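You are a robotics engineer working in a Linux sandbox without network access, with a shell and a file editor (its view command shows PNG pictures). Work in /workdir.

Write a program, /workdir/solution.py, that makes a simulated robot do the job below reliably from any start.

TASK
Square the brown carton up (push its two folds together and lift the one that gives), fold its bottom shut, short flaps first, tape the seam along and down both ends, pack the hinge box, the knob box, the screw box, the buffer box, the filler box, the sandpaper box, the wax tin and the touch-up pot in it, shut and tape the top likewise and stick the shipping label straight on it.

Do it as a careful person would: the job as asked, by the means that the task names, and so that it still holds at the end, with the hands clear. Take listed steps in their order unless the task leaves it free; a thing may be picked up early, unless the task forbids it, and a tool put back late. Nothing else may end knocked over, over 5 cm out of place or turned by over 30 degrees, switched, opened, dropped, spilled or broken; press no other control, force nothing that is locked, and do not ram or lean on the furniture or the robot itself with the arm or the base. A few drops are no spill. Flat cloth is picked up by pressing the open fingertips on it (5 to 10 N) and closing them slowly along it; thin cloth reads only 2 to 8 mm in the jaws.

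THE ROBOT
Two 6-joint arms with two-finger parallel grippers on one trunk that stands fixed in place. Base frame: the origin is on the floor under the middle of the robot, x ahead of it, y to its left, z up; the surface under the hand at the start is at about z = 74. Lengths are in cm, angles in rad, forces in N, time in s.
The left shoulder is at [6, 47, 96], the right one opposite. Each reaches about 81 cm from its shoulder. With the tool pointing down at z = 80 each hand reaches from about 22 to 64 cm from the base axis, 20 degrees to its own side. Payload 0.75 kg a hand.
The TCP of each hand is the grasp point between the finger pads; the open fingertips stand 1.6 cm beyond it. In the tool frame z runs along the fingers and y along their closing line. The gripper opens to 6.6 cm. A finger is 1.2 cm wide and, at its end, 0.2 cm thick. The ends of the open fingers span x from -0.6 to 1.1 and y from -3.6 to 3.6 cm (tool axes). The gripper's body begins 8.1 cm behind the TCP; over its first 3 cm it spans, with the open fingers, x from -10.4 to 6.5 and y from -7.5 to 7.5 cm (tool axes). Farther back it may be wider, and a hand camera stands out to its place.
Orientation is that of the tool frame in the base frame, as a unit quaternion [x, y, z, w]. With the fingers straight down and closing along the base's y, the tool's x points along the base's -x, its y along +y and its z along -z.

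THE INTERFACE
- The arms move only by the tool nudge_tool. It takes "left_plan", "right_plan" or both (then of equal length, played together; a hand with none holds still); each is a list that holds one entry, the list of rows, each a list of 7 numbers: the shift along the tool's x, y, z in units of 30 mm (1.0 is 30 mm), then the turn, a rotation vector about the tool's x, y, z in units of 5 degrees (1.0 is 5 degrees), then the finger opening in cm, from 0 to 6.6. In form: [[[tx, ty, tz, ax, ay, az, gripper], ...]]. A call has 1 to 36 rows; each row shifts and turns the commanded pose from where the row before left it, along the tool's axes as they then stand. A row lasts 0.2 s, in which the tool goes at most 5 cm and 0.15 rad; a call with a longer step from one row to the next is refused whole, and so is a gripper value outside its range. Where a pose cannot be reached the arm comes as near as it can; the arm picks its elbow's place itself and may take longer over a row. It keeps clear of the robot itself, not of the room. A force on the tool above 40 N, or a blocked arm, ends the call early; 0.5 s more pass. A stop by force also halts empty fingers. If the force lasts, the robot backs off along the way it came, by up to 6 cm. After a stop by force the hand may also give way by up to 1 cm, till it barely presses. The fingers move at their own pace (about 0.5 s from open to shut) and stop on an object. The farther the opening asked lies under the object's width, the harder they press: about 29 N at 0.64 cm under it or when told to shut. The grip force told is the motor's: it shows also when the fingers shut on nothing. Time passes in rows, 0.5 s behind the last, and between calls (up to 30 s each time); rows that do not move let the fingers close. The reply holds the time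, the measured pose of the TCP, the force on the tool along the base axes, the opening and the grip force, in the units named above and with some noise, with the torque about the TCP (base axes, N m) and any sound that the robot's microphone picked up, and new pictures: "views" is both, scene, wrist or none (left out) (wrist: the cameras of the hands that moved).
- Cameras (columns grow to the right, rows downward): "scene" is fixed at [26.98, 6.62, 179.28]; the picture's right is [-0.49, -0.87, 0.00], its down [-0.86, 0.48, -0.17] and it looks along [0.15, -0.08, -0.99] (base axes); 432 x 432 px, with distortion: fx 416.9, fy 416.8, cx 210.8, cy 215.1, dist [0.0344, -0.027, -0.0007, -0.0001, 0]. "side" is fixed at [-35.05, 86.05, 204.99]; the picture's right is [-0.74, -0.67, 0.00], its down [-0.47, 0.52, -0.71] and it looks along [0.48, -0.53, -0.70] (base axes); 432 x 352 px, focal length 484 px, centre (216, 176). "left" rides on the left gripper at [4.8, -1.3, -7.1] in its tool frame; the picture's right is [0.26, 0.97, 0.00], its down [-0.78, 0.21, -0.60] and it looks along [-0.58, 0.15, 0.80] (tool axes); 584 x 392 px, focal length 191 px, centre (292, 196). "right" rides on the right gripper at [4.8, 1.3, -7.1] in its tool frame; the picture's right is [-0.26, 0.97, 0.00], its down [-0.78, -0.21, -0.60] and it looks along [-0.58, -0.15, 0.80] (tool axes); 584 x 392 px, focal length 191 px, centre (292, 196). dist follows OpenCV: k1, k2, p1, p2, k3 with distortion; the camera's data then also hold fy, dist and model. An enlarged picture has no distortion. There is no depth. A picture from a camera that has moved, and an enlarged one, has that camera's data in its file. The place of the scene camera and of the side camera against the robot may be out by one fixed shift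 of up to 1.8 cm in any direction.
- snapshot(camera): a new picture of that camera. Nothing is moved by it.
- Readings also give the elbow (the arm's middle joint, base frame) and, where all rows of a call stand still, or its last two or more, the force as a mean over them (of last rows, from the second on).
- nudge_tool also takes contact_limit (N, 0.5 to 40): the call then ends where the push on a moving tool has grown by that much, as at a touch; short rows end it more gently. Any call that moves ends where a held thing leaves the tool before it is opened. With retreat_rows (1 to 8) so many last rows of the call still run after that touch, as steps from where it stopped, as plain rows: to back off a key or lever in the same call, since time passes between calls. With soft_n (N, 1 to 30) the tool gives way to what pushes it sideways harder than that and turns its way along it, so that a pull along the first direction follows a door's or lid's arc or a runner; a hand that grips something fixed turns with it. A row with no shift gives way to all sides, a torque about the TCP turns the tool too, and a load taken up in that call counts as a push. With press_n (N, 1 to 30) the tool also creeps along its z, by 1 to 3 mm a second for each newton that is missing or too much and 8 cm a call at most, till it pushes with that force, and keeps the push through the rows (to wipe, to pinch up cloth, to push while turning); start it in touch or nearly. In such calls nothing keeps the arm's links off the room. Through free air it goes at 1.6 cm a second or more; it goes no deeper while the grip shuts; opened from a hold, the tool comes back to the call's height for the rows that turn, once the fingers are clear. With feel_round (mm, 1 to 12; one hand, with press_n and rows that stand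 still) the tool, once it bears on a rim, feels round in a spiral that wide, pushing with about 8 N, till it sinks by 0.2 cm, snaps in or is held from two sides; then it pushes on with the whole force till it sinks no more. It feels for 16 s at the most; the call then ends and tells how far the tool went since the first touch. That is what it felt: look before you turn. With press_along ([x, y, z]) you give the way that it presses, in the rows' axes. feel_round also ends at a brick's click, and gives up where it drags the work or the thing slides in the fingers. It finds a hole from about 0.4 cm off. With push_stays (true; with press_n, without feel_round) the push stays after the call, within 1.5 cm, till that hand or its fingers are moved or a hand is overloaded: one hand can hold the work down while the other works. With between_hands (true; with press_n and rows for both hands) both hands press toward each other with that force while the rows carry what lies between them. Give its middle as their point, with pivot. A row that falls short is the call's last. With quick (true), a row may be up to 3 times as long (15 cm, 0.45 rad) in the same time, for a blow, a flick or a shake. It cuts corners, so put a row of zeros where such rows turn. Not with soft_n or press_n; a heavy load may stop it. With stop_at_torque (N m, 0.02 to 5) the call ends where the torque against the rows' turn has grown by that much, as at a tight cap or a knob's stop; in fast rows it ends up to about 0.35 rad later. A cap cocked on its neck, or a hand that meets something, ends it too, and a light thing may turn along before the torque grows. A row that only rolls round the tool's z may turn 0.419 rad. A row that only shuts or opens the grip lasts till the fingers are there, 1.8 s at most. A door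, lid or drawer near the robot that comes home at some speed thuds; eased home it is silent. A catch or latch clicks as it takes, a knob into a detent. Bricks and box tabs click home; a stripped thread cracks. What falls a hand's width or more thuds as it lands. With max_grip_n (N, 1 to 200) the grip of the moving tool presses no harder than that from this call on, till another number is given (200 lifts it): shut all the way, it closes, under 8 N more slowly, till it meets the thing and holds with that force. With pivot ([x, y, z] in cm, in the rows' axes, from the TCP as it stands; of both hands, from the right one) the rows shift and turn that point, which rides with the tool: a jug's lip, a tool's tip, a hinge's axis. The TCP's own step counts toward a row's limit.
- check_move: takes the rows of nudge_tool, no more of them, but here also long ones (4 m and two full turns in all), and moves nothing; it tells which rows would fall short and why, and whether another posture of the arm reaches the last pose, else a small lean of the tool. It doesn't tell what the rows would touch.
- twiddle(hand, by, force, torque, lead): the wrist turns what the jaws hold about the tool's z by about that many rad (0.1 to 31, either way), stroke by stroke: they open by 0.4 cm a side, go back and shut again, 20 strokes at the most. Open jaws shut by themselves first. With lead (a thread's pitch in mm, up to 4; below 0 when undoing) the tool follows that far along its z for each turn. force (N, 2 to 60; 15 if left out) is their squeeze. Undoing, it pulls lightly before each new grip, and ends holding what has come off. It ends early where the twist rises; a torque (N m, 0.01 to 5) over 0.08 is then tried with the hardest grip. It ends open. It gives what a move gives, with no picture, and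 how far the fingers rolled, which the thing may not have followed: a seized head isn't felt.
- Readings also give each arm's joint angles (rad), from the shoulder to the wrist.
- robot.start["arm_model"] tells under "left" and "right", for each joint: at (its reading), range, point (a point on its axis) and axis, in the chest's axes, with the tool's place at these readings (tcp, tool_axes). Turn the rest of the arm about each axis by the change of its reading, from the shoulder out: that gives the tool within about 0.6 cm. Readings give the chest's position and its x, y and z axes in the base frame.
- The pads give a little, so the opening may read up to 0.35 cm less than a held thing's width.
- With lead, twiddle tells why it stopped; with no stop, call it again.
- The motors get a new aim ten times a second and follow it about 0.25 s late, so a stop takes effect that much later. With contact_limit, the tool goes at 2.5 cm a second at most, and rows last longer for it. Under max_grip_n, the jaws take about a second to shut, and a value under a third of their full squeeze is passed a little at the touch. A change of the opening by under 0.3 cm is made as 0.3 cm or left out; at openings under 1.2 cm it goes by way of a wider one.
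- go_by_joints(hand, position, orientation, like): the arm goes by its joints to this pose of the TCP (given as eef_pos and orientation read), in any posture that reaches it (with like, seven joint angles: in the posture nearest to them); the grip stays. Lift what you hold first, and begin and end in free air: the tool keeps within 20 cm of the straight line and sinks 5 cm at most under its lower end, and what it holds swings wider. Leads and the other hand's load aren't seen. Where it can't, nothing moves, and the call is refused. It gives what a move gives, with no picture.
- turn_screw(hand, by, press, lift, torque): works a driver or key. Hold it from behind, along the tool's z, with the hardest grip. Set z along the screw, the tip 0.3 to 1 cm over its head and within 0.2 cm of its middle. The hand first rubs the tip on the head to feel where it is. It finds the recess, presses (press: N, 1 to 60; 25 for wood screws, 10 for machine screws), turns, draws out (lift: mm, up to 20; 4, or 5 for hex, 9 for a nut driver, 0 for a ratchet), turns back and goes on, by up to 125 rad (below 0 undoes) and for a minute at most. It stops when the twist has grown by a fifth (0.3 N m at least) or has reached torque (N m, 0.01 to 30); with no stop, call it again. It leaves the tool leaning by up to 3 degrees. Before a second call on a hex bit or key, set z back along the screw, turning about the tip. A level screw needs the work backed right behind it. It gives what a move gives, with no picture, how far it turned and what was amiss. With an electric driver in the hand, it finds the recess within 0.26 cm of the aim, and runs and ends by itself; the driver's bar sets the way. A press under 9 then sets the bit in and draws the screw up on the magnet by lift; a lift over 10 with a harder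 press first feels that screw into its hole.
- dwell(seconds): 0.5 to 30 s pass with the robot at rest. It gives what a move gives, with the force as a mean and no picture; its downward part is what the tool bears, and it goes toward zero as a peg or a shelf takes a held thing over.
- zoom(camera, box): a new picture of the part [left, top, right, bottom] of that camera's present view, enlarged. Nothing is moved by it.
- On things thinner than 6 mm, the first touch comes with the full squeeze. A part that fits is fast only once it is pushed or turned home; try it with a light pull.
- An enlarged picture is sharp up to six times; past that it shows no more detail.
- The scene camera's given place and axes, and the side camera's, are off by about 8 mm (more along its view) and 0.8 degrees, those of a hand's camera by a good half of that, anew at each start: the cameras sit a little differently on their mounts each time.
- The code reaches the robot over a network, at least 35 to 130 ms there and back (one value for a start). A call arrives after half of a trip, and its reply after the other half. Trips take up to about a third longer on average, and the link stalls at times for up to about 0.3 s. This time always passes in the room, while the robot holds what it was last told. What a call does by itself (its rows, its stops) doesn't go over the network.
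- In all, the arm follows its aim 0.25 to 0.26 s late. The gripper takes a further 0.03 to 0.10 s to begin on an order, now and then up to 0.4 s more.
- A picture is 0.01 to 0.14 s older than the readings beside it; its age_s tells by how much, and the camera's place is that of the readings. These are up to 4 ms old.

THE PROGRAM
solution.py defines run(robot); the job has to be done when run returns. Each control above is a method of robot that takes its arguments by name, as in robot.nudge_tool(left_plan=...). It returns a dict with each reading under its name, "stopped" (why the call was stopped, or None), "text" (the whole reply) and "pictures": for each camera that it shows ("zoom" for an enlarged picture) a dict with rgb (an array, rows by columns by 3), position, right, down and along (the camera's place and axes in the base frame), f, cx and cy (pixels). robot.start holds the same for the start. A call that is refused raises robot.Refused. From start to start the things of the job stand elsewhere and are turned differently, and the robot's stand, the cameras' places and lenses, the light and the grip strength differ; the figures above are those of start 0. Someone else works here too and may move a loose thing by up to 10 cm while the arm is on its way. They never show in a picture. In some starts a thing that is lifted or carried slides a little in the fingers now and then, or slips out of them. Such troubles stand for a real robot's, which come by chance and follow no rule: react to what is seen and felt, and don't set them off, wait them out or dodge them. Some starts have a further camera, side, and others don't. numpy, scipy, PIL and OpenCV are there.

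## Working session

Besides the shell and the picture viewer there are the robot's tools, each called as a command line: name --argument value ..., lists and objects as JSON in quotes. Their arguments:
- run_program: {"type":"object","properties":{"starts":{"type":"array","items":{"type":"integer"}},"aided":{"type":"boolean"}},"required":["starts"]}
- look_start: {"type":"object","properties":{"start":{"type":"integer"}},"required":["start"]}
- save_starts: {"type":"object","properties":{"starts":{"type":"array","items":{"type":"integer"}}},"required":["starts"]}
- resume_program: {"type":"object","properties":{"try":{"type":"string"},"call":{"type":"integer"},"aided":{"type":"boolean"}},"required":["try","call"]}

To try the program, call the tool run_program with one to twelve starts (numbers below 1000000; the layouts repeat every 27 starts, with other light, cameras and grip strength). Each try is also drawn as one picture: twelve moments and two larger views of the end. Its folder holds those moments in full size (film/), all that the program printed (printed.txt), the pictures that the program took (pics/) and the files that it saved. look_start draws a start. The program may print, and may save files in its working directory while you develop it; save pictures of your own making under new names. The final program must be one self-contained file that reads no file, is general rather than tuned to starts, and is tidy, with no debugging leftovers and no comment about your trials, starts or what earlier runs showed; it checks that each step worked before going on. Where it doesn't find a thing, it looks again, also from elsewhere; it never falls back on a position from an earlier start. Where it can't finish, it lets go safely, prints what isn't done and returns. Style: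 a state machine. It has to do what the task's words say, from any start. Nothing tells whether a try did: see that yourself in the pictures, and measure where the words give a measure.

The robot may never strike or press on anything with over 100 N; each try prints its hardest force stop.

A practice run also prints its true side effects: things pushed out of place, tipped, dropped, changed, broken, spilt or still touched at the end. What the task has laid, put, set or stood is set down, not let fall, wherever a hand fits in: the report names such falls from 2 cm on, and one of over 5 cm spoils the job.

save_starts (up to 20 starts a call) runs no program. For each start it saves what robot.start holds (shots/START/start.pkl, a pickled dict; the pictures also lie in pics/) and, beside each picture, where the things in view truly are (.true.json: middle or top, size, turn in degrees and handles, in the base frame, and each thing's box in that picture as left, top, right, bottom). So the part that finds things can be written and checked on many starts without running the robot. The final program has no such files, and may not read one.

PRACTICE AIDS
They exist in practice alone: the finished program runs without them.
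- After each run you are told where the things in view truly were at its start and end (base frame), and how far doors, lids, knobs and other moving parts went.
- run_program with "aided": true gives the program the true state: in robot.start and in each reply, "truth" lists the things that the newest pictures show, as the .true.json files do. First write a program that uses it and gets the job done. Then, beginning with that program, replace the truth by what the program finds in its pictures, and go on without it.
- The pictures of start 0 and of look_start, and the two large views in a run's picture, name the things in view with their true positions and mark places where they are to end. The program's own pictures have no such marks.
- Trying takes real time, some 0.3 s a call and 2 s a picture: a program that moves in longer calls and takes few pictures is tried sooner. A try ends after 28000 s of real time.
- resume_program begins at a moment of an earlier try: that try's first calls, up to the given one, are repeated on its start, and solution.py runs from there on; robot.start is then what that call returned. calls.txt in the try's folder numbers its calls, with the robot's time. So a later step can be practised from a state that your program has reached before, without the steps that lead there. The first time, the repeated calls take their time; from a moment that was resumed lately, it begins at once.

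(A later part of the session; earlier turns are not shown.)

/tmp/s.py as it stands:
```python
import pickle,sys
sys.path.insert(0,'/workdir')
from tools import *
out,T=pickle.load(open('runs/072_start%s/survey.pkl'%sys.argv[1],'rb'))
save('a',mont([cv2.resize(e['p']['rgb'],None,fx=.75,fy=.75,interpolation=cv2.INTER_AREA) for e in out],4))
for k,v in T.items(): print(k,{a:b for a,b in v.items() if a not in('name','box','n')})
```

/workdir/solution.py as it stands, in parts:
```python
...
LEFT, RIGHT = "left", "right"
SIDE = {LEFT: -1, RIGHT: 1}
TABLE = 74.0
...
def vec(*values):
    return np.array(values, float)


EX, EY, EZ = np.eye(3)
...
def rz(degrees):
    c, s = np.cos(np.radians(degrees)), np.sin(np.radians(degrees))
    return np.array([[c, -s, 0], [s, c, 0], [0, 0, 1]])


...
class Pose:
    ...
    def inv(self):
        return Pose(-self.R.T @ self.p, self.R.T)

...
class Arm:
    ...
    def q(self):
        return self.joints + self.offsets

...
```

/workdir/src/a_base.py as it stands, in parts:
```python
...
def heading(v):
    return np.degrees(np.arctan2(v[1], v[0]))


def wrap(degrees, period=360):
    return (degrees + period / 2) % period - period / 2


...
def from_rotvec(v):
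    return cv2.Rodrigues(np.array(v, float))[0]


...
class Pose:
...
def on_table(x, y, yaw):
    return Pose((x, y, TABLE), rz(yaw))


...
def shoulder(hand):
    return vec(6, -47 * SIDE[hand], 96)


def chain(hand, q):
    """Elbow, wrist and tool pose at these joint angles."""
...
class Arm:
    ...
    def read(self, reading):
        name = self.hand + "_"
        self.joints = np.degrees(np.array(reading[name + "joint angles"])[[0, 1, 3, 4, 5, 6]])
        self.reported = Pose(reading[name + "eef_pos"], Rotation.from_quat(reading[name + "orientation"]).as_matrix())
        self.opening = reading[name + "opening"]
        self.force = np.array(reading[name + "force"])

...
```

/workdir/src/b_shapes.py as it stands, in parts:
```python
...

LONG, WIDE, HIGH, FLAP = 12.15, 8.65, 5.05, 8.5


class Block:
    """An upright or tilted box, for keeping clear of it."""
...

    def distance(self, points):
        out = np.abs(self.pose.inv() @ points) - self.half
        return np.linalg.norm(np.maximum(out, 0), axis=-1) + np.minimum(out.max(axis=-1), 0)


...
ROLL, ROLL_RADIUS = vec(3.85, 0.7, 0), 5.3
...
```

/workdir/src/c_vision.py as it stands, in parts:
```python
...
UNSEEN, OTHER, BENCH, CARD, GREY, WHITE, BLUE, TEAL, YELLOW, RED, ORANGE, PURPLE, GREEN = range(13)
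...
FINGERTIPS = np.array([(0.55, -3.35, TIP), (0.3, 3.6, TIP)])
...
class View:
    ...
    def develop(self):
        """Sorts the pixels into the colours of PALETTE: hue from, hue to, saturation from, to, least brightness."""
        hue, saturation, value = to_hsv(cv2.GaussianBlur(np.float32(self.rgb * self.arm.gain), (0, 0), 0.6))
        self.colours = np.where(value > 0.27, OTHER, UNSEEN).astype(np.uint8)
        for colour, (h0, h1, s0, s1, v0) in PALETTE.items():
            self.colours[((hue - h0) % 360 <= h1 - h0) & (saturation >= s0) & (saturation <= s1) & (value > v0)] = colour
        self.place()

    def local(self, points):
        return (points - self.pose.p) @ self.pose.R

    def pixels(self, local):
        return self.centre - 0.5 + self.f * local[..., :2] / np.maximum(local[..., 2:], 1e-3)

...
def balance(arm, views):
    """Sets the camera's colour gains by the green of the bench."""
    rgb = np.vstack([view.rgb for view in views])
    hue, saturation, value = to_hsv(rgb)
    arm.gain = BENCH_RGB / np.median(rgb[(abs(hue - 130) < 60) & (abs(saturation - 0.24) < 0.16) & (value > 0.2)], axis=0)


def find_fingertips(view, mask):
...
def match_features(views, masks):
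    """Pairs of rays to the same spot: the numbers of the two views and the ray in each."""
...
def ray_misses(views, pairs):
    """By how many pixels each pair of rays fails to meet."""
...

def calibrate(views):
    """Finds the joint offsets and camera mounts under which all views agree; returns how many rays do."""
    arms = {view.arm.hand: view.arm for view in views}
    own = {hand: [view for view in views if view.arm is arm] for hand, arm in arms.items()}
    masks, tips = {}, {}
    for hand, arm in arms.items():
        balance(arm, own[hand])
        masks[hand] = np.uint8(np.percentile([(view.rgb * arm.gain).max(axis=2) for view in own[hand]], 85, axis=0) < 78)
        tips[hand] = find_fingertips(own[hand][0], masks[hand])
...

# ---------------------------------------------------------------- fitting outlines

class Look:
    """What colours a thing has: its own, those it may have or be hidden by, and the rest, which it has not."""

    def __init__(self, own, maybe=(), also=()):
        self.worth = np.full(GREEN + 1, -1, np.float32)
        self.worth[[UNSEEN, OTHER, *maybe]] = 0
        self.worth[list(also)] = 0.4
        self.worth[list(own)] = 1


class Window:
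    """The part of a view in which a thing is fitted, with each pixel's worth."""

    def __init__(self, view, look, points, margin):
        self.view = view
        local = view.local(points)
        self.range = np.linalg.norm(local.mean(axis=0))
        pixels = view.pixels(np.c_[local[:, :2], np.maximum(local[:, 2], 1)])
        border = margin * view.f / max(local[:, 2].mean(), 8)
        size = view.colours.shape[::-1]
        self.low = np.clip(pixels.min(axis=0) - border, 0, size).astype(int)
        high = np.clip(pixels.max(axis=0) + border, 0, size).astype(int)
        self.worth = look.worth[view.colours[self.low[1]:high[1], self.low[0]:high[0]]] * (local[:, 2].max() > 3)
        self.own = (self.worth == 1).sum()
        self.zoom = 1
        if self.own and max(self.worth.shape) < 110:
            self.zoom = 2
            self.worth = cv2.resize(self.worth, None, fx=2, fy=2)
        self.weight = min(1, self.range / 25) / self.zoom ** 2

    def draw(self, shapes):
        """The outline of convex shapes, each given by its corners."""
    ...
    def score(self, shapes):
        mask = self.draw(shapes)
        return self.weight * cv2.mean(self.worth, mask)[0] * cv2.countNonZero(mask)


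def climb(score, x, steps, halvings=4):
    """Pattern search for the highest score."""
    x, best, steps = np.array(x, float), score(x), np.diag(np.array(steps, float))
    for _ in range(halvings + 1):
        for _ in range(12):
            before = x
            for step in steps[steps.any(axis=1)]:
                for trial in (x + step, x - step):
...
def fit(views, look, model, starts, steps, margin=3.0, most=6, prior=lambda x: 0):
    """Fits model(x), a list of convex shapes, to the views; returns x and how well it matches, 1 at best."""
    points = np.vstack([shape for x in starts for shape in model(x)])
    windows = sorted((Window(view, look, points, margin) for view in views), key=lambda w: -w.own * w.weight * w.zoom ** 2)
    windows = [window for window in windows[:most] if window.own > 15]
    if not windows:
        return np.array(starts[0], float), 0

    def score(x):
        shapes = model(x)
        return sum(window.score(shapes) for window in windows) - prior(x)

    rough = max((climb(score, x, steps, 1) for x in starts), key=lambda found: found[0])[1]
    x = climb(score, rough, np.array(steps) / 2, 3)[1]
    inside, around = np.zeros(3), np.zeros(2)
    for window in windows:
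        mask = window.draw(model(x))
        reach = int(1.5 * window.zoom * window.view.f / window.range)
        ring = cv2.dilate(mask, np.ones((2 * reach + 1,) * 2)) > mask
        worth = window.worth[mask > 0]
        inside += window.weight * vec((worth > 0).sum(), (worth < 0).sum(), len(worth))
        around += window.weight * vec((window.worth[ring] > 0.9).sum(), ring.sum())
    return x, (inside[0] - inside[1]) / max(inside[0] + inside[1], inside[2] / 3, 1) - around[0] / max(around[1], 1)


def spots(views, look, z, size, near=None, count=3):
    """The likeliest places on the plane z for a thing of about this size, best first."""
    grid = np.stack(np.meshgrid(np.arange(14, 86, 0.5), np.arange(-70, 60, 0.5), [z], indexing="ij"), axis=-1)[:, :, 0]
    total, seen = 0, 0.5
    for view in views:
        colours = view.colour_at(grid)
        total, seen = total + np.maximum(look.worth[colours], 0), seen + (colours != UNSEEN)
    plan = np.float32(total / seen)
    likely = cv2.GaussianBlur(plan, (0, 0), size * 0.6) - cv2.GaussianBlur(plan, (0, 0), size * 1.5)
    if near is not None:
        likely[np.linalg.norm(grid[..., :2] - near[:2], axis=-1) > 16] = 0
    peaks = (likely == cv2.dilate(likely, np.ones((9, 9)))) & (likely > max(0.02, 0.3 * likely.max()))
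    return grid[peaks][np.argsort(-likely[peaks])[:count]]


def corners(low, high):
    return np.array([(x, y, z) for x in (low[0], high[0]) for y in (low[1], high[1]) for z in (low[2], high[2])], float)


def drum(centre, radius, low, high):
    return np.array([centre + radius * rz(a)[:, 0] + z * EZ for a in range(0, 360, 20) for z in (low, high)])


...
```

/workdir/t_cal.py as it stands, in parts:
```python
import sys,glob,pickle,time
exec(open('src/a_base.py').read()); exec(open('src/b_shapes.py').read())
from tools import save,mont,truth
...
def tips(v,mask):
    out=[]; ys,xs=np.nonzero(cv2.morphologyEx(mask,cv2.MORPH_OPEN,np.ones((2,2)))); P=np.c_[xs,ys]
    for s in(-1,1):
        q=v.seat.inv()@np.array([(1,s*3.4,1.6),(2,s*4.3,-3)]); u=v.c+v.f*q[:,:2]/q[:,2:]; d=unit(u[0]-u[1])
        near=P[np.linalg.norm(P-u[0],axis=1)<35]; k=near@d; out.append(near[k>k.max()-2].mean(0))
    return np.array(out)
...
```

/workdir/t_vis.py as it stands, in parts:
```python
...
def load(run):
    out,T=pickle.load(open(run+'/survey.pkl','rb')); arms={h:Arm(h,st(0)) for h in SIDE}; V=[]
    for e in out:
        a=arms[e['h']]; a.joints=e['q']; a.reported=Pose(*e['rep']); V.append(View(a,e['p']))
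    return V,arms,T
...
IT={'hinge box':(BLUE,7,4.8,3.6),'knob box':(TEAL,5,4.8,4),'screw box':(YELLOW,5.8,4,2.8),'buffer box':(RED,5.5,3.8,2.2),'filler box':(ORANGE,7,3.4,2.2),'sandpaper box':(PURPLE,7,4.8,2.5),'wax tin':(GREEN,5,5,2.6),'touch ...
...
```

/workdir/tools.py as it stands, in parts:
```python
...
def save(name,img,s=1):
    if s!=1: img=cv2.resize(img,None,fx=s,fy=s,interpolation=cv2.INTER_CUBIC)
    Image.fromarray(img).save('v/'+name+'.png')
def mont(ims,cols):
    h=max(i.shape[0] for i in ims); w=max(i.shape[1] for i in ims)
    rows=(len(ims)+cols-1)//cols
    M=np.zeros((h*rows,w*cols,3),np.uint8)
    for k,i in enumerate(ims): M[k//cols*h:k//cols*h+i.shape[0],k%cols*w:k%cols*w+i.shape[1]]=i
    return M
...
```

View /workdir/v/a.png

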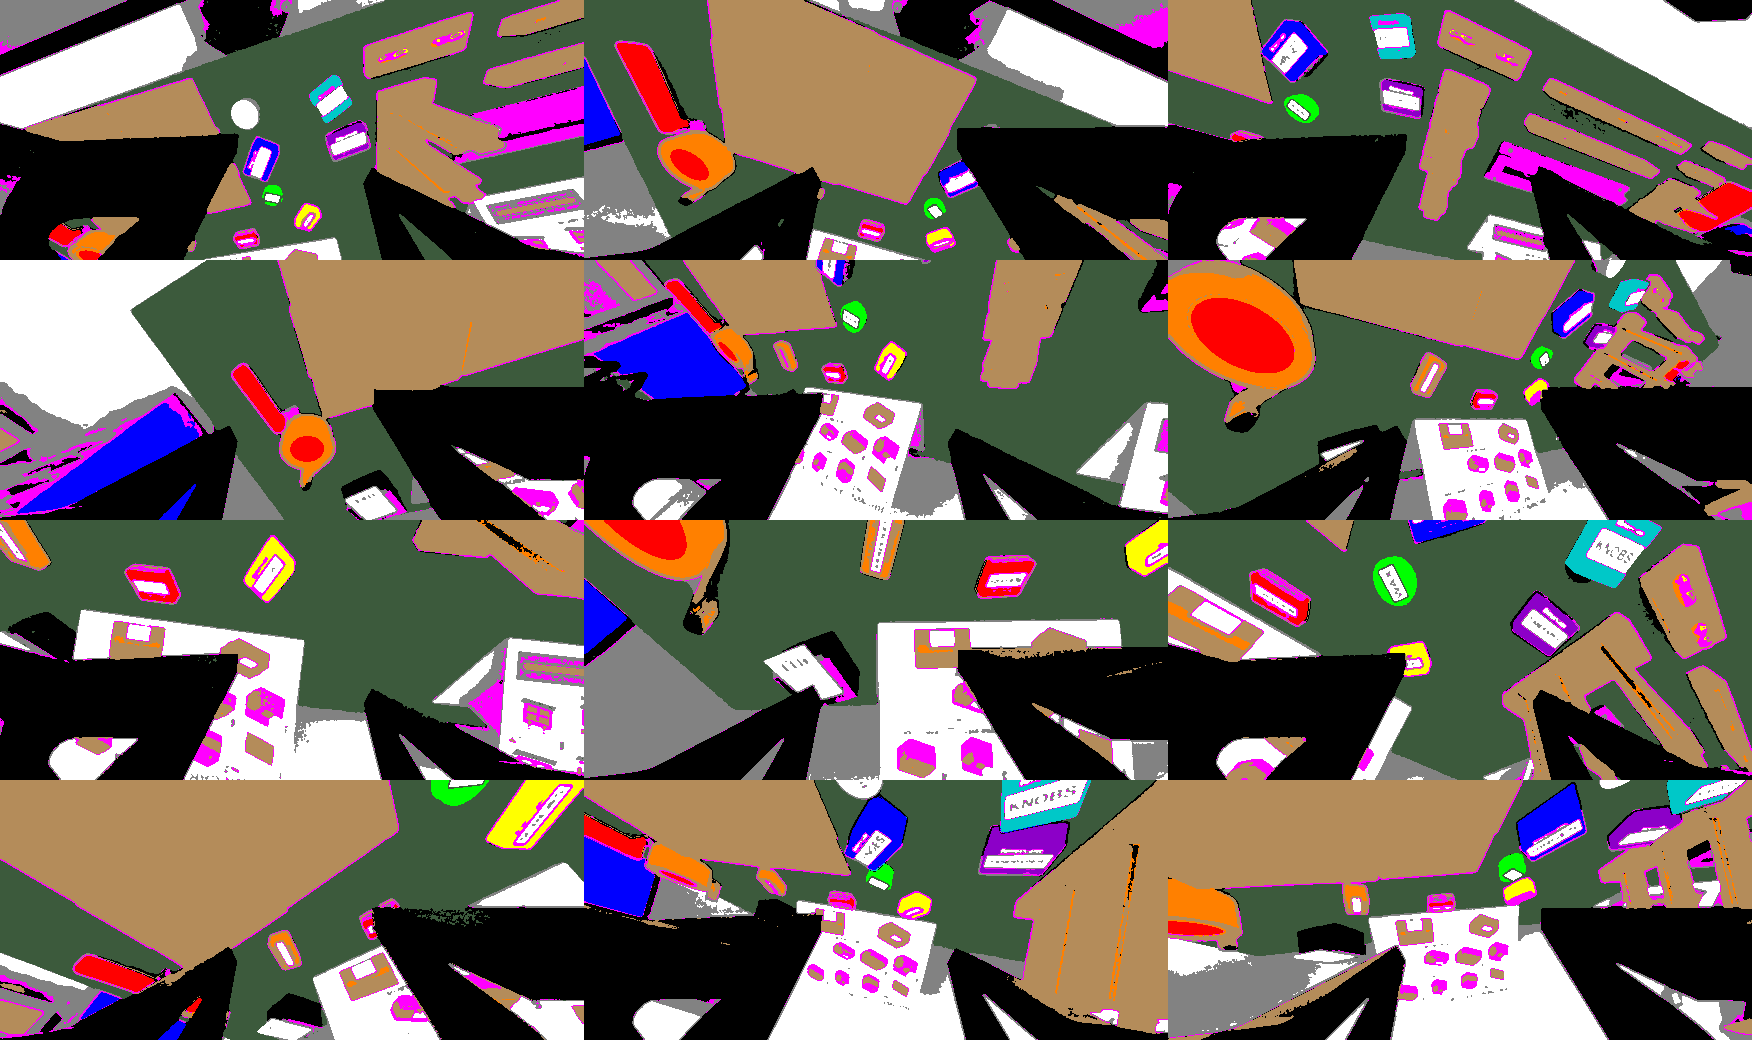

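```bash
cd /workdir && cat > /tmp/e.py <<'E'
exec(open('t_vis.py').read().split("if __name__")[0])
def moments(h,q):
    e,w,t=chain(h,q); o=rz(SIDE[h]*q[0])[:,0]
    return vec(0,(0.5*e+0.6*w+0.3*t.p-1.4*shoulder(h))@o/50,(0.6*w+0.3*t.p-.9*e)@o/25,0,0,0)
def evalu(V,T):
    out=[]
    for hs in([LEFT],[RIGHT]):
        E=[]
        for n,(c,L,W,H) in IT.items():
            look=Look([c],maybe=[k for k in (BLUE,TEAL,YELLOW,RED,ORANGE,PURPLE,GREEN)],also=[GREY,WHITE])
            sh=corners((-L/2,-W/2,0),(L/2,W/2,H)) if 'box' in n else drum(vec(0,0,0),W/2,0,H)
            x0=[*T[n]['centre'][:2],T[n]['yaw'],0]
            x,m=fit([v for v in V if v.arm.hand in hs],look,lambda x:[(on_table(*x[:3])+EZ*x[3])@sh],[x0],(.6,.6,6,.6),most=8)
            if m>.4: E.append(x-x0)
        E=np.array(E); out.append('%s %s sd %s'%(hs[0][0],np.median(E,0)[[0,1,3]].round(1),E.std(0)[[0,1,3]].round(1)))
    return ' '.join(out)
for run in sorted(glob.glob('runs/072*')):
    for TIPW,fl in ((2.,(0,0)),(.7,(0,0)),(2.,(0,-.6)),(2.,(.5,0)),(2,(.4,.4))):
        V,arms,T=load(run)
        for v in V: v.joints=v.joints+moments(v.arm.hand,v.joints)*vec(0,*fl,0,0,0)
        n=calibrate(V); print(run[9:],TIPW,fl,n,evalu(V,T),*[a.mount.p.round(1) for a in arms.values()])
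E
python3 /tmp/e.py | sed 's/  */ /g; s/\[ /[/g'
```

```text
start12 2.0 (0, 0) 1136 l [0.3 0.2 0.2] sd [0.2 0.1 0.2] r [0.3 0.1 0.2] sd [0.2 0.3 0.1] [-0.2 -0.3 -0.2] [0.1 -0.1 -0.7]
start12 0.7 (0, 0) 1132 l [0.4 0.2 0.1] sd [0.1 0.1 0.2] r [0.2 0.1 0.3] sd [0.2 0.3 0.2] [-0.2 -0.3 -0.3] [0.1 -0. -0.8]
start12 2.0 (0, -0.6) 1136 l [0.4 0.2 0.1] sd [0.2 0.1 0.2] r [0.3 0.2 0.2] sd [0.2 0.3 0.2] [-0.2 -0.2 -0.3] [0.1 -0.1 -0.8]
start12 2.0 (0.5, 0) 1118 l [0.2 0.4 0.2] sd [0.2 0.1 0.2] r [0. 0.2 0.4] sd [0.1 0.2 0.2] [-0.2 -0.2 -0.2] [0.1 -0. -0.7]
start12 2 (0.4, 0.4) 1126 l [0.1 0.3 0.2] sd [0.2 0.1 0.2] r [0. 0.1 0.4] sd [0.2 0.2 0.2] [-0.2 -0.2 -0.2] [0.1 -0. -0.7]
start17 2.0 (0, 0) 3050 l [0.7 0. 0.1] sd [0.1 0.1 0.3] r [0.6 0. 0. ] sd [0.1 0.1 0.1] [-0.6 0.3 0.2] [-0.5 0.4 0.6]
start17 0.7 (0, 0) 3047 l [0.6 0.1 0.1] sd [0.1 0.1 0.3] r [0.6 -0.1 0. ] sd [0.1 0.1 0.2] [-0.7 0.3 0.2] [-0.4 0.3 0.7]
start17 2.0 (0, -0.6) 3060 l [0.7 0.1 0.2] sd [0.1 0.1 0.3] r [0.7 0. 0. ] sd [0.1 0.2 0.2] [-0.6 0.3 0.1] [-0.5 0.4 0.6]
start17 2.0 (0.5, 0) 3023 l [0.5 0.2 0.3] sd [0.1 0.2 0.2] r [0.3 -0.1 0.3] sd [0.1 0.2 0.2] [-0.6 0.4 0.2] [-0.5 0.4 0.7]
start17 2 (0.4, 0.4) 3019 l [0.5 0. 0.2] sd [0.1 0.2 0.2] r [0.3 -0.3 0.3] sd [0.1 0.2 0.2] [-0.6 0.3 0.3] [-0.5 0.4 0.7]
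start2 2.0 (0, 0) 1200 l [0. -0.1 0.2] sd [0.2 0.2 0.7] r [0.1 -0.3 0. ] sd [0.6 0.4 0.5] [-0.3 0.1 -0.1] [-0.5 0.1 -0.7]
start2 0.7 (0, 0) 1193 l [-0. -0.1 0.1] sd [0.2 0.2 0.7] r [0. -0.4 0. ] sd [0.6 0.4 0.4] [-0.4 0.1 -0.1] [-0.5 0.1 -0.7]
start2 2.0 (0, -0.6) 1208 l [0. -0. 0.2] sd [0.2 0.2 0.7] r [-0. -0.2 0. ] sd [0.2 0.2 0.1] [-0.3 0.1 -0.1] [-0.5 0.1 -0.8]
start2 2.0 (0.5, 0) 1214 l [-0.2 0.1 0.3] sd [0.2 0.2 0.8] r [-0.1 -0.2 0. ] sd [0.2 0.4 0.3] [-0.3 0.2 -0.1] [-0.4 0.1 -0.7]
start2 2 (0.4, 0.4) 1204 l [-0.2 0. 0.2] sd [0.2 0.2 0.7] r [-0.1 -0.2 0.1] sd [0.1 0.4 0.3] [-0.3 0.2 -0.1] [-0.4 0.1 -0.7]
start20 2.0 (0, 0) 1865 l [-0.1 0.3 0.3] sd [0.1 0.1 0.2] r [-0.1 0.5 0.2] sd [0.2 0.4 0.7] [0.6 0.4 -0.1] [-0.1 0. 0.1]
start20 0.7 (0, 0) 1860 l [-0.1 0.3 0.2] sd [0.1 0.1 0.2] r [-0.2 0.4 0.2] sd [0.4 0.3 0.5] [0.6 0.5 -0.1] [-0. 0. 0.]
start20 2.0 (0, -0.6) 1865 l [-0. 0.3 0.3] sd [0.1 0.1 0.2] r [0. 0.6 0.3] sd [0.5 0.3 0.6] [0.6 0.4 -0.1] [-0.1 0. 0.1]
start20 2.0 (0.5, 0) 1855 l [-0.3 0.5 0.5] sd [0.1 0. 0.2] r [-0.3 0.3 0.6] sd [0.3 0.6 0.8] [0.6 0.5 -0. ] [-0. 0. 0.1]
start20 2 (0.4, 0.4) 1860 l [-0.3 0.5 0.4] sd [0.1 0. 0.2] r [-0.4 0.6 0.6] sd [0.2 0.3 0.7] [0.6 0.5 0. ] [-0. 0. 0.2]
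start25 2.0 (0, 0) 1587 l [-0.1 0.6 0. ] sd [0.1 0.1 0.1] r [-0.2 0.7 0.1] sd [0.2 0.3 0.2] [0.1 0.2 0.1] [0.1 0.1 0.2]
start25 0.7 (0, 0) 1566 l [-0.1 0.5 0.1] sd [0.1 0.1 0.1] r [-0.2 0.4 0. ] sd [0.1 0.3 0.2] [0.1 0.2 0.1] [0.1 0.2 0. ]
start25 2.0 (0, -0.6) 1598 l [0. 0.6 0.2] sd [0.1 0.2 0.2] r [-0.1 0.7 0. ] sd [0.2 0.3 0.2] [0.1 0.2 0.1] [0. 0.1 0.1]
start25 2.0 (0.5, 0) 1594 l [-0.3 0.7 0.4] sd [0.1 0.2 0.2] r [-0.7 0.6 0.6] sd [0.2 0.1 0.2] [0.1 0.3 0.1] [0.1 0.2 0.2]
start25 2 (0.4, 0.4) 1595 l [-0.3 0.7 0.3] sd [0.1 0.1 0.2] r [-0.6 0.4 0.4] sd [0.2 0.4 0.3] [0.1 0.3 0.1] [0.1 0.1 0.2]
start8 2.0 (0, 0) 1188 l [0.2 -0.9 0.6] sd [0.2 0.3 0.1] r [-0.1 -0.7 0.5] sd [0.2 0.3 0.3] [-0.2 0.3 -1.3] [0.2 -0. 0.3]
start8 0.7 (0, 0) 1191 l [0.3 -0.9 0.5] sd [0.2 0.3 0.1] r [-0.1 -0.6 0.5] sd [0.3 0.4 0.3] [-0.2 0.3 -1.1] [0.2 -0.1 0.4]
start8 2.0 (0, -0.6) 1199 l [0.2 -0.9 0.6] sd [0.2 0.3 0.2] r [0.1 -0.4 0.5] sd [0.4 0.3 0.3] [-0.2 0.3 -1.3] [0.2 -0. 0.2]
start8 2.0 (0.5, 0) 1211 l [0.1 -0.7 0.8] sd [0.2 0.3 0.2] r [-0.4 -0.8 0.8] sd [0.1 0.4 0.4] [-0.2 0.3 -1.2] [0.2 -0. 0.3]
start8 2 (0.4, 0.4) 1192 l [0. -0.8 0.7] sd [0.3 0.3 0.3] r [-0.4 -0.5 0.8] sd [0.2 0.3 0.4] [-0.2 0.3 -1.2] [0.2 -0. 0.3]
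```

```bash
cd /workdir && python3 - <<'E'
s=open('src/c_vision.py').read()
a=s.index('def calibrate(views):'); b=s.index('# ---------------------------------------------------------------- fitting outlines')
s=s[:a]+'''class Calibration:
    """Finds the joint offsets and camera mounts under which views taken with open fingers agree."""

    SPREAD = np.tile(np.repeat([2.5, 0.35, 0.5], [6, 3, 3]), 2)

    def __init__(self, views):
        self.views, self.tips, masks = views, {}, {}
        for hand in SIDE:
            own = [view for view in views if view.arm.hand == hand]
            balance(own[0].arm, own)
            masks[hand] = np.uint8(np.percentile([(view.rgb * view.arm.gain).max(axis=2) for view in own], 85, axis=0) < 78)
            self.tips[hand] = own[0], find_fingertips(own[0], masks[hand])
        self.pairs = match_features(views, masks)
        self.x = np.zeros(len(self.SPREAD))
        self.height = None
        self.solve(20, 12, 8, 5, 3, 2, 1.4, 1, 0.7, 0.7, 0.7)

    def mean_height(self):
        return np.mean([view.pose.p[2] for view in self.views])

    def misses(self, x):
        others = [x / self.SPREAD]
        for (view, seen), part in zip(self.tips.values(), x.reshape(2, -1)):
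            arm, side = view.arm, -SIDE[view.arm.hand]
            arm.offsets, arm.mount = part[:6], Pose(part[6:9], from_rotvec(np.radians(part[9:])))
            others.append((view.pixels((view.seat @ arm.mount).inv() @ (FINGERTIPS * vec(1, side, 1))[::side]) - seen).ravel())
        rays = ray_misses(self.views, self.pairs)
        return np.concatenate([rays, *others, [(self.mean_height() - self.height) / 0.01] if self.height else []])

    def solve(self, *scales):
        count = len(self.pairs)
        for scale in scales:
            now = self.misses(self.x)
            slopes = np.array([(self.misses(self.x + step * 1e-4) - now) / 1e-4 for step in np.eye(len(self.x))])
            weights = np.r_[0.3 / (1 + (now[:count] / scale) ** 2) / max(1, scale), np.ones(len(now) - count)]
            self.x = self.x - np.linalg.solve(slopes * weights @ slopes.T, slopes @ (weights * now))
        self.agreeing = (abs(self.misses(self.x)[:count]) < 1).sum()
        for view in self.views:
            view.develop()

    def lower(self, cm):
        """Corrects a calibration under which the bench seems too high by so much."""
        self.height = self.mean_height() - cm
        self.solve(1, 0.7, 0.7)


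'''+s[b:]
s=s.replace("cv2.GaussianBlur(np.float32(self.rgb * self.arm.gain), (0, 0), 0.6)","cv2.GaussianBlur(np.float32(self.rgb * self.arm.gain), (0, 0), 0.5)")
a=s.index('class Look:'); b=s.index('class Window:')
s=s[:a]+'''def look_of(own, partly=(), maybe=(), hiding=range(BLUE, GREEN + 1)):
    """What each colour says for a thing being there: its own, those it partly has, may have, or may hide behind."""
    worth = np.full(GREEN + 1, -1, np.float32)
    for colours, value in ((hiding, -0.4), ((UNSEEN, OTHER, *maybe), 0), (partly, 0.4), (own, 1)):
        worth[list(colours)] = value
    return worth


'''+s[b:]
s=s.replace("look.worth[","look[")
a=s.index("    inside, around = np.zeros(3)"); b=s.index("def spots(")
s=s[:a]+'''    sums = sum(window.tally(model(x)) for window in windows)
    (own, worth, known, area), (_, _, _, ring), spill = sums[:4], sums[4:8], sums[4]
    return x, min(worth, 2 * own) / max(known, area / 3, 1) - spill / max(ring, 1)


'''+s[b:]
s=s.replace('''    sums = sum(window.tally(model(x)) for window in windows)
    (own, worth, known, area), (_, _, _, ring), spill = sums[:4], sums[4:8], sums[4]
''','''    own, worth, known, area, spill, ring = sum(window.tally(model(x)) for window in windows)
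''')
s=s.replace('''        return self.weight * cv2.mean(self.worth, mask)[0] * cv2.countNonZero(mask)
''','''        return self.weight * cv2.mean(self.worth, mask)[0] * cv2.countNonZero(mask)

    def tally(self, shapes):
        """Inside the outline: own pixels, worth, telling pixels, all pixels; in a ring round it: worth, all pixels."""
        mask = self.draw(shapes)
        reach = int(1.5 * self.zoom * self.view.f / self.range)
        inside, ring = self.worth[mask > 0], self.worth[cv2.dilate(mask, np.ones((2 * reach + 1,) * 2)) > mask]
        return self.weight * vec((inside > 0.7).sum(), inside.sum(), (inside != 0).sum(), len(inside),
                                 np.maximum(ring, 0).sum(), (ring != 0).sum())
''')
s=s.replace("np.maximum(look[colours], 0)","(look[colours] == 1)")
a=s.index("def corners(")
s=s[:a]+'''def find_thing(views, thing, others=(), near=None):
    """Where the thing stands on the bench, not within other things, and how well it matches there."""
    def model(x):
        pose = on_table(*x)
        return [pose @ shape for shape in thing.shapes]

    places = [spot for spot in spots(views, thing.look, TABLE + thing.mark[2], thing.patch, near)
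              if all(block.distance(spot) > 1.2 for other in others for block in other.blocks())]
    found = [fit(views, thing.look, model, [(*(spot - rz(yaw) @ thing.mark)[:2], yaw) for yaw in thing.yaws], thing.steps)
             for spot in places[:3]]
    x, match = max(found, key=lambda one: one[1], default=((0, 0, 0), 0))
    return on_table(*x), match


def seeming_rise(views, thing):
    """By how much the thing seems to stand above the bench."""
    def model(x):
        return [(on_table(*x[:3]) + EZ * x[3]) @ shape for shape in thing.shapes]

    return fit(views, thing.look, model, [(*thing.pose.p[:2], thing.yaw, 0)], (0.5, 0.5, 0, 0.5), most=10)[0][3]


# ---------------------------------------------------------------- things

def corners(low, high):
    return np.array([(x, y, z) for x in (low[0], high[0]) for y in (low[1], high[1]) for z in (low[2], high[2])], float)


def drum(centre, radius, low, high):
    return np.array([centre + radius * rz(a)[:, 0] + z * EZ for a in range(0, 360, 20) for z in (low, high)])


class Thing:
    """Something on the bench, made of convex shapes; it is sought by a patch of its own colour at `mark`."""

    def __init__(self, name, look, shapes, mark, patch, yaws, steps=(1, 1, 12)):
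        self.name, self.look, self.shapes, self.yaws, self.steps = name, look, shapes, yaws, steps
        self.mark, self.patch = vec(*mark), patch
        self.pose = None

    @property
    def yaw(self):
        return heading(self.pose.R[:, 0])

    def blocks(self):
        return [Block.around(self.name, self.pose, shape) for shape in self.shapes]


class Item(Thing):
    """One of the goods; its frame lies in the middle of its underside, with x along its length."""

    def __init__(self, name, colour, size, round_=False):
        self.colour, self.round = colour, round_
        look = look_of([colour], [GREY, WHITE], [CARD] if colour in (ORANGE, YELLOW) else [])
        super().__init__(name, look, [], (0, 0, 0), 0, (0,) if round_ else (0, 45, 90, 135), (1, 1, 0 if round_ else 12))
        self.resize(size)

    def resize(self, size):
        self.size = self.length, self.width, self.height = size
        self.mark, self.patch = EZ * self.height * 0.8, self.width
        half = vec(self.length, self.width, 0) / 2
        self.shapes = [drum(0, half[0], 0, self.height) if self.round else corners(-half, half + EZ * self.height)]


def make_items():
    return {item.name: item for item in (
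        Item("hinge box", BLUE, (7, 4.8, 3.6)), Item("knob box", TEAL, (5, 4.8, 4)),
        Item("screw box", YELLOW, (5.8, 4, 2.8)), Item("buffer box", RED, (5.5, 3.8, 2.2)),
        Item("filler box", ORANGE, (7, 3.4, 2.2)), Item("sandpaper box", PURPLE, (7, 4.8, 2.5)),
        Item("wax tin", GREEN, (5, 5, 2.6), True), Item("touch-up pot", WHITE, (4.4, 4.4, 4), True))}


class Gun(Thing):
    def __init__(self):
        shapes = [drum(ROLL, ROLL_RADIUS, 0.3, 5.4), corners((-14.4, -2.8, 1.2), (-1.9, -0.6, 4.6))]
        super().__init__("tape gun", look_of([RED, ORANGE], maybe=[CARD]), shapes, ROLL + EZ * 5, 10,
                         range(-180, 180, 30), (1.2, 1.2, 10))

    def blocks(self):
        return super().blocks() + [Block.around(self.name, self.pose, corners((7, -6.4, 0), (15.4, -1, 5.8)))]


class Label(Thing):
    """The label on its feeder; x runs from its free end into the feeder."""

    def __init__(self):
        sheet = corners((-LABEL_LONG, -LABEL_WIDE, FEEDER_HIGH), (LABEL_LONG, LABEL_WIDE, FEEDER_HIGH))[::2]
        super().__init__("shipping label", look_of([WHITE], [GREY]), [sheet], EZ * FEEDER_HIGH, 8, range(-60, 90, 30))

    def blocks(self):
        return [Block.around("label feeder", self.pose, corners((-3.3, -6, 0), (8.5, 6, FEEDER_HIGH))), *super().blocks()]


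CARTON_LOOK = look_of([CARD], maybe=[ORANGE, YELLOW])
FOLD_A, HINGE_B, FOLD_C, BLANK = 12.0, -12.0, -29.1, HIGH + FLAP


class Blank(Thing):
    """The flat carton; its frame lies under the middle of the lower long wall, with y toward that wall's fold."""

    def __init__(self):
        sheet = np.array([(x, y, z) for x in (-BLANK, BLANK) for y, z in ((FOLD_A, 0.1), (FOLD_A, 0.7), (HINGE_B, 0.1), (FOLD_C, 1.1))])
        super().__init__("flat carton", CARTON_LOOK, [sheet], (0, (FOLD_A + FOLD_C) / 2, 0.8), 24, range(-60, 61, 30), (2, 2, 5))
'''
s=s.replace("def spots(views, look, z, size, near=None, count=3):","def spots(views, look, z, size, near=None):").replace("[:count]]\n\n\ndef find_thing","]\n\n\ndef find_thing").replace("0.3 * likely.max()","0.15 * likely.max()")
open('src/c_vision.py','w').write(s)
s=open('src/b_shapes.py').read()
s=s.replace("LONG, WIDE, HIGH, FLAP = 12.15, 8.65, 5.05, 8.5\n","LONG, WIDE, HIGH, FLAP = 12.15, 8.65, 5.05, 8.5\nLABEL_LONG, LABEL_WIDE, FEEDER_HIGH = 5.7, 3.8, 7.5\n")
s=s.replace('''    def distance(self, points):''','''    @classmethod
    def around(cls, name, pose, points):
        low, high = points.min(axis=0), points.max(axis=0)
        return cls(name, pose @ Pose((low + high) / 2), (high - low) / 2)

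    def distance(self, points):''')
open('src/b_shapes.py','w').write(s)
s=open('t_vis.py').read().split("IT={")[0]
s+='''
def things(V):
    out={}
    for t in (Blank(),Gun(),Label(),*make_items().values()):
        t.pose,t.match=find_thing(V,t,[o for o in out.values() if o.name!='flat carton']); out[t.name]=t
    return out
def report(W,T):
    for n,t in W.items():
        k={'flat carton':'brown carton','tape gun':'red tape gun'}.get(n,n); yaw=T[k]['yaw']+(90 if n in('flat carton','shipping label') else 0)
        print(' %s %s %.0f m%.2f'%(n[:4],np.round(t.pose.p[:2]-T[k]['centre'][:2],1),wrap(t.yaw-yaw,90 if 'knob' in n else 180)*(not getattr(t,'round',0)),t.match),end='')
    print()
if __name__=='__main__':
  for run in sorted(glob.glob('runs/072*')):
    V,arms,T=load(run); t=time.time(); c=Calibration(V); W=things(V)
    dz=[seeming_rise(V,i) for i in W.values() if isinstance(i,Item)]; print(run,c.agreeing,np.round(dz,1)); c.lower(np.median(dz)); W=things(V)
    print('  ->',c.agreeing,'%.2f'%np.median([seeming_rise(V,i) for i in W.values() if isinstance(i,Item)]),'%.1fs'%(time.time()-t)); report(W,T)
'''
open('t_vis.py','w').write(s)
E
python3 t_vis.py | sed 's/  */ /g; s/\[ /[/g'
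```

```text
runs/072_start12 1132 [0.1 -0.1 0.3 0.2 0.2 0.3 -0.2 0.3]
 -> 1130 -0.08 5.9s
 flat [0.5 -0. ] -0 m0.88 tape [0.1 0.3] 1 m0.93 ship [0.5 0.4] 0 m0.76 hing [0.3 0.2] 0 m0.66 knob [0.3 0.1] 2 m0.64 scre [0.3 0.2] 0 m0.81 buff [0.2 0.1] -1 m0.73 fill [0.3 0.2] 2 m0.73 sand [0.2 0.4] 0 m0.69 wax [0.5 0.3] 0 m0.41 touc [0.5 0.3] 0 m0.54
runs/072_start17 3044 [0. 0. 0. 0. 0.1 0.1 -0.2 -0.1]
 -> 3043 0.00 6.4s
 flat [0.8 -0.5] 0 m0.88 tape [0.4 -0.2] 1 m0.95 ship [0.6 -0.2] 1 m0.72 hing [0.7 0. ] 0 m0.77 knob [0.6 0.1] 2 m0.64 scre [0.7 0. ] -1 m0.78 buff [0.8 -0.2] -1 m0.59 fill [0.5 -0.2] -0 m0.67 sand [0.8 0.2] 0 m0.69 wax [0.6 0. ] -0 m0.48 touc [0.6 -0. ] -0 m0.79
runs/072_start2 1194 [0.1 -0. 1. 0. 0.1 0.2 -0.1 0. ]
 -> 1192 0.00 5.6s
 flat [-0.1 -0.6] 0 m0.86 tape [-0.4 -0.4] 2 m0.92 ship [-0.1 -0.4] 0 m0.65 hing [-0.1 -0.1] 0 m0.64 knob [-0.1 0.1] -0 m0.59 scre [1.4 -0.3] -1 m0.36 buff [-0.1 0.1] 0 m0.72 fill [0.1 -0.2] 0 m0.56 sand [0.1 -0.1] 0 m0.60 wax [0.1 -0.4] 0 m0.52 touc [-0.1 0. ] 0 m0.63
runs/072_start20 1860 [0.3 0.1 0.4 0.2 0.3 0.5 0. 0.5]
 -> 1843 -0.16 6.3s
 flat [-0.1 0.2] 0 m0.90 tape [-0.1 0.5] 1 m0.89 ship [-0.1 0.5] 2 m0.67 hing [-0.1 0.3] 1 m0.62 knob [-0.2 0.4] -1 m0.67 scre [-0.1 0.4] 0 m0.70 buff [-0. 0.2] -1 m0.59 fill [-0.1 0.3] 1 m0.71 sand [-0.1 0.4] -0 m0.52 wax [0.1 0.5] 0 m0.30 touc [0. 0.5] -0 m0.64
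runs/072_start25 1572 [0. -0.1 0.2 -0.1 -0.1 0.1 0. 0.3]
 -> 1567 0.00 5.3s
 flat [0.3 0.4] 1 m0.96 tape [-0.2 0.3] 1 m0.88 ship [0.3 0.2] 0 m0.73 hing [-0.1 0.5] 0 m0.66 knob [-0.1 0.7] -1 m0.37 scre [0. 0.6] 0 m0.72 buff [-0.2 0.6] 4 m0.68 fill [0.1 0.3] 0 m0.72 sand [-0.1 0.5] 1 m0.58 wax [-0.1 0.5] 0 m0.41 touc [0.1 0.6] -0 m0.53
runs/072_start8 1189 [0.4 0.5 0.6 0.7 0.9 0.5 0.6 1.9]
 -> 1121 -0.27 5.8s
 flat [-0.6 -1. ] -1 m0.88 tape [-0.9 -0.7] 2 m0.89 ship [-0.7 -0.7] 4 m0.57 hing [-0.1 -0.2] -0 m0.60 knob [0.1 -0.4] -4 m0.65 scre [0. -0.8] -1 m0.52 buff [0. -0.6] 0 m0.59 fill [0.5 -1.1] -1 m0.58 sand [0. -1.3] -2 m0.51 wax [0.3 -0.9] -0 m0.28 touc [0.5 -0.9] 0 m0.51
```

```bash
cd /workdir && cat >> t_vis.py <<'E'
def overlay(v,shapes,col=(255,0,255),im=None):
    im=np.clip(v.rgb*v.arm.gain,0,255).astype(np.uint8) if im is None else im
    for sh in shapes:
        l=v.local(sh)
        if l[:,2].min()>1: cv2.polylines(im,[cv2.convexHull(np.int32(v.pixels(l)*16))],True,col,1,cv2.LINE_AA,4)
    return im
E
cat > /tmp/e.py <<'E'
__name__='x'; exec(open('t_vis.py').read())
ims=[]
for s in (8,2):
    V,arms,T=load('runs/072_start%d'%s); c=Calibration(V); r=c.misses(c.x)[:len(c.pairs)]
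    for k in range(16):
        m=(c.pairs[:,:2]==k).any(1)&(abs(r)<4); print('%d:%d/%.1f'%(k,m.sum(),np.median(abs(r[m])) if m.any() else 0),end=' ')
    print(c.x.reshape(2,-1))
    W=things(V)
    for k in ((0,1,4,5,8,9) if s==8 else (0,4,6)):
        ims.append(overlay(V[k],[t.pose@sh for t in W.values() for sh in t.shapes])[:280])
save('a',mont(ims,3))
E
python3 /tmp/e.py
```

```text
0:246/0.5 1:292/0.4 2:245/0.8 3:24/1.1 4:383/0.6 5:126/0.5 6:369/0.6 7:80/0.5 8:240/0.9 9:102/0.8 10:321/0.5 11:127/0.5 12:273/0.5 13:80/0.9 14:225/0.5 15:187/0.5 [[ 0.41 -0.17  0.06  2.88 -2.27  1.26 -0.25  0.28 -1.18 -0.35 -0.25  0.16]
 [-0.72 -1.14  1.26 -0.51  1.11  0.02  0.16 -0.06  0.39  0.09 -0.2  -0.15]]
0:292/0.4 1:382/0.4 2:119/0.8 3:35/1.3 4:284/0.3 5:147/0.5 6:243/0.3 7:113/0.4 8:134/0.7 9:75/0.7 10:205/0.4 11:244/0.5 12:205/0.5 13:95/0.7 14:144/0.5 15:243/0.4 [[-0.33 -0.48  0.6   2.24 -0.72  0.29 -0.37  0.13 -0.11 -0.74  0.24 -0.2 ]
 [ 1.18 -0.44  0.64 -3.83 -0.1   4.28 -0.49  0.06 -0.72 -0.01  0.33  0.34]]
```

View /workdir/v/a.png

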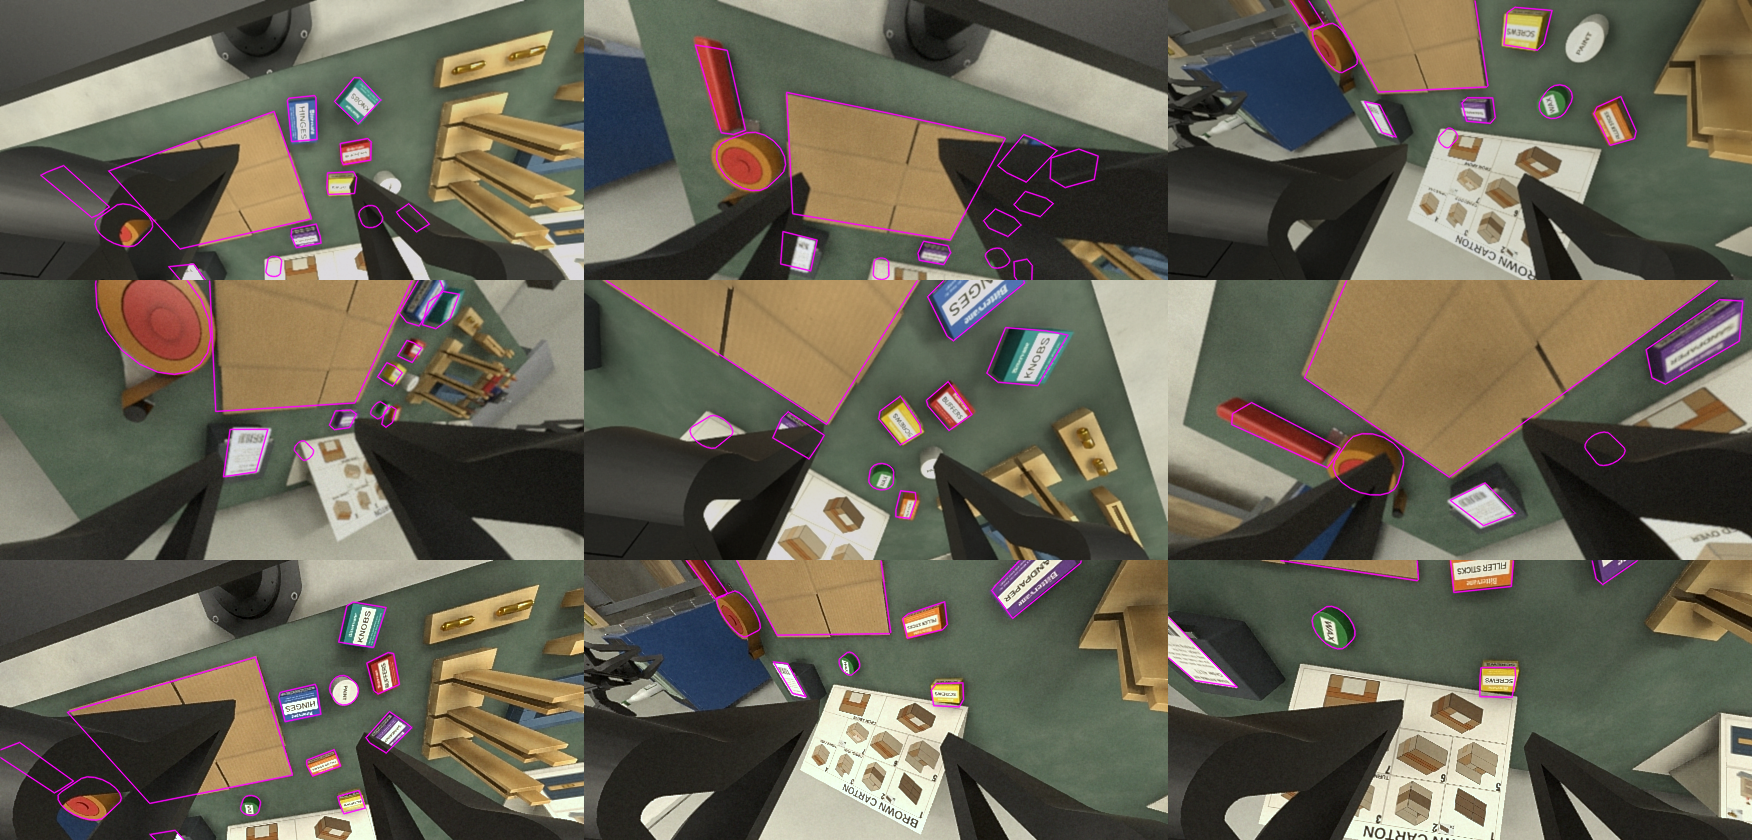

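```bash
cd /workdir && cat > /tmp/e.py <<'E'
__name__='x'; exec(open('t_vis.py').read())
def torques(h,q):
    """gravity torque at each joint, normalised"""
    def U(q):
        e,w,t=chain(h,q); hand=t@vec(-1,0,-12)
        return .5*e[2]+.5*w[2]+.6*hand[2]
    return -np.array([(U(q+d*.01)-U(q))/np.radians(.01) for d in np.eye(6)])/vec(1,50,25,7,7,.6)
for run in sorted(glob.glob('runs/072*')):
    V,arms,T=load(run); out=pickle.load(open(run+'/survey.pkl','rb'))[0]; c=Calibration(V); n=len(c.pairs); J0=[v.joints.copy() for v in V]
    tq=[torques(v.arm.hand,v.joints) for v in V]; line=run[9:]+' %d'%c.agreeing
    for name,B in (('lin',tq),('sgn',[np.tanh(t*8)*vec(0,0,0,1,1,1) for t in tq]),('way',[e['way'] for e in out])):
        def f(z):
            for v,j,b in zip(V,J0,B): v.joints=j+b*z[24:]
            return np.r_[c.misses(z[:24]),z[24:]/1.]
        z=np.r_[c.x,np.zeros(6)]
        for sc in (2,1.4,1,.7,.7,.7):
            r=f(z); J=np.array([(f(z+d*1e-4)-r)/1e-4 for d in np.eye(30)]); w=np.r_[.3/(1+(r[:n]/sc)**2)/max(1,sc),np.ones(len(r)-n)]
            z=z-np.linalg.solve(J*w@J.T,J@(w*r))
        r=f(z)[:n]; line+='\n    %s %d med %.2f %s  q23 %s %s'%(name,(abs(r)<1).sum(),np.median(abs(r[abs(r)<3])),z[24:],z[:3],z[12:15])
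    print(line)
E
python3 /tmp/e.py | sed 's/  */ /g; s/\[ /[/g'
```

```text
start12 1132
 lin 1135 med 0.23 [0. -0.08 -0.28 -0.08 -0.04 0.06] q23 [-0.16 0.13 0.3 ] [-0.21 -0.2 0.37]
 sgn 1135 med 0.24 [0. 0. 0. -0.05 -0.04 0.02] q23 [-0.13 -0.1 0.13] [-0.18 -0.41 0.17]
 way 1137 med 0.24 [-0.02 -0.03 -0.02 -0. -0.03 -0.02] q23 [-0.15 0.07 0.04] [-0.17 -0.15 -0.06]
start17 3044
 lin 3063 med 0.21 [0. -0.03 -0.88 0.11 0.01 -0.01] q23 [1.12 0.01 1.28] [1.06 0.66 0.64]
 sgn 3047 med 0.22 [0. 0. 0. 0.01 -0.12 -0.07] q23 [1.2 -0.25 0.49] [1.1 0.31 -0.06]
 way 3090 med 0.20 [-0.05 0.07 0.04 0.04 -0.04 -0.03] q23 [1.21 -0. 0.21] [1.1 0.37 -0.1 ]
start2 1194
 lin 1255 med 0.37 [0. 0.37 -1.23 0.15 -0.13 0.5 ] q23 [-0.24 -1.08 2.24] [1.26 -0.77 2.07]
 sgn 1223 med 0.38 [0. 0. 0. 0.08 -0.24 -0.11] q23 [-0.25 -0.42 0.54] [1.17 -0.32 0.62]
 way 1292 med 0.34 [-0.12 -0.09 -0.09 -0.17 -0.12 -0. ] q23 [-0.68 0.22 -0.03] [1.07 0.61 -0.45]
start20 1860
 lin 1862 med 0.25 [0. 0.21 -0.42 -0.08 -0.07 0.14] q23 [0.29 -0.63 0.83] [1.03 -0.37 0.55]
 sgn 1861 med 0.26 [0. 0. 0. 0.01 -0.06 -0.1 ] q23 [0.25 -0.09 0.07] [0.98 0.05 -0.07]
 way 1864 med 0.24 [-0.04 0.07 0.05 -0.01 0.05 0.02] q23 [0.2 -0.39 0.31] [0.95 -0.05 -0.04]
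start25 1572
 lin 1617 med 0.31 [0. 0.37 -0.68 0.33 -0.54 -0.2 ] q23 [0.66 -0.71 1.71] [0.44 0.07 0.6 ]
 sgn 1598 med 0.33 [0. 0. 0. 0.11 -0.27 -0.23] q23 [0.65 -0.01 0.56] [0.3 0.36 -0.06]
 way 1629 med 0.28 [-0.09 0.09 0.04 -0.08 -0.04 0.02] q23 [0.45 -0.01 0.31] [0.25 0.51 -0.45]
start8 1189
 lin 1233 med 0.52 [0. 0.45 -1.12 0.16 0.21 -0.25] q23 [0.33 -1.14 2.01] [-0.54 -1.5 2.41]
 sgn 1205 med 0.55 [0. 0. 0. 0.13 -0.11 -0.42] q23 [0.38 -0.23 0.35] [-0.75 -0.95 1.23]
 way 1315 med 0.40 [-0.12 0.03 -0.09 -0.29 -0.05 -0.06] q23 [-0.04 -0.39 0.29] [-0.78 -0.33 0.33]
```

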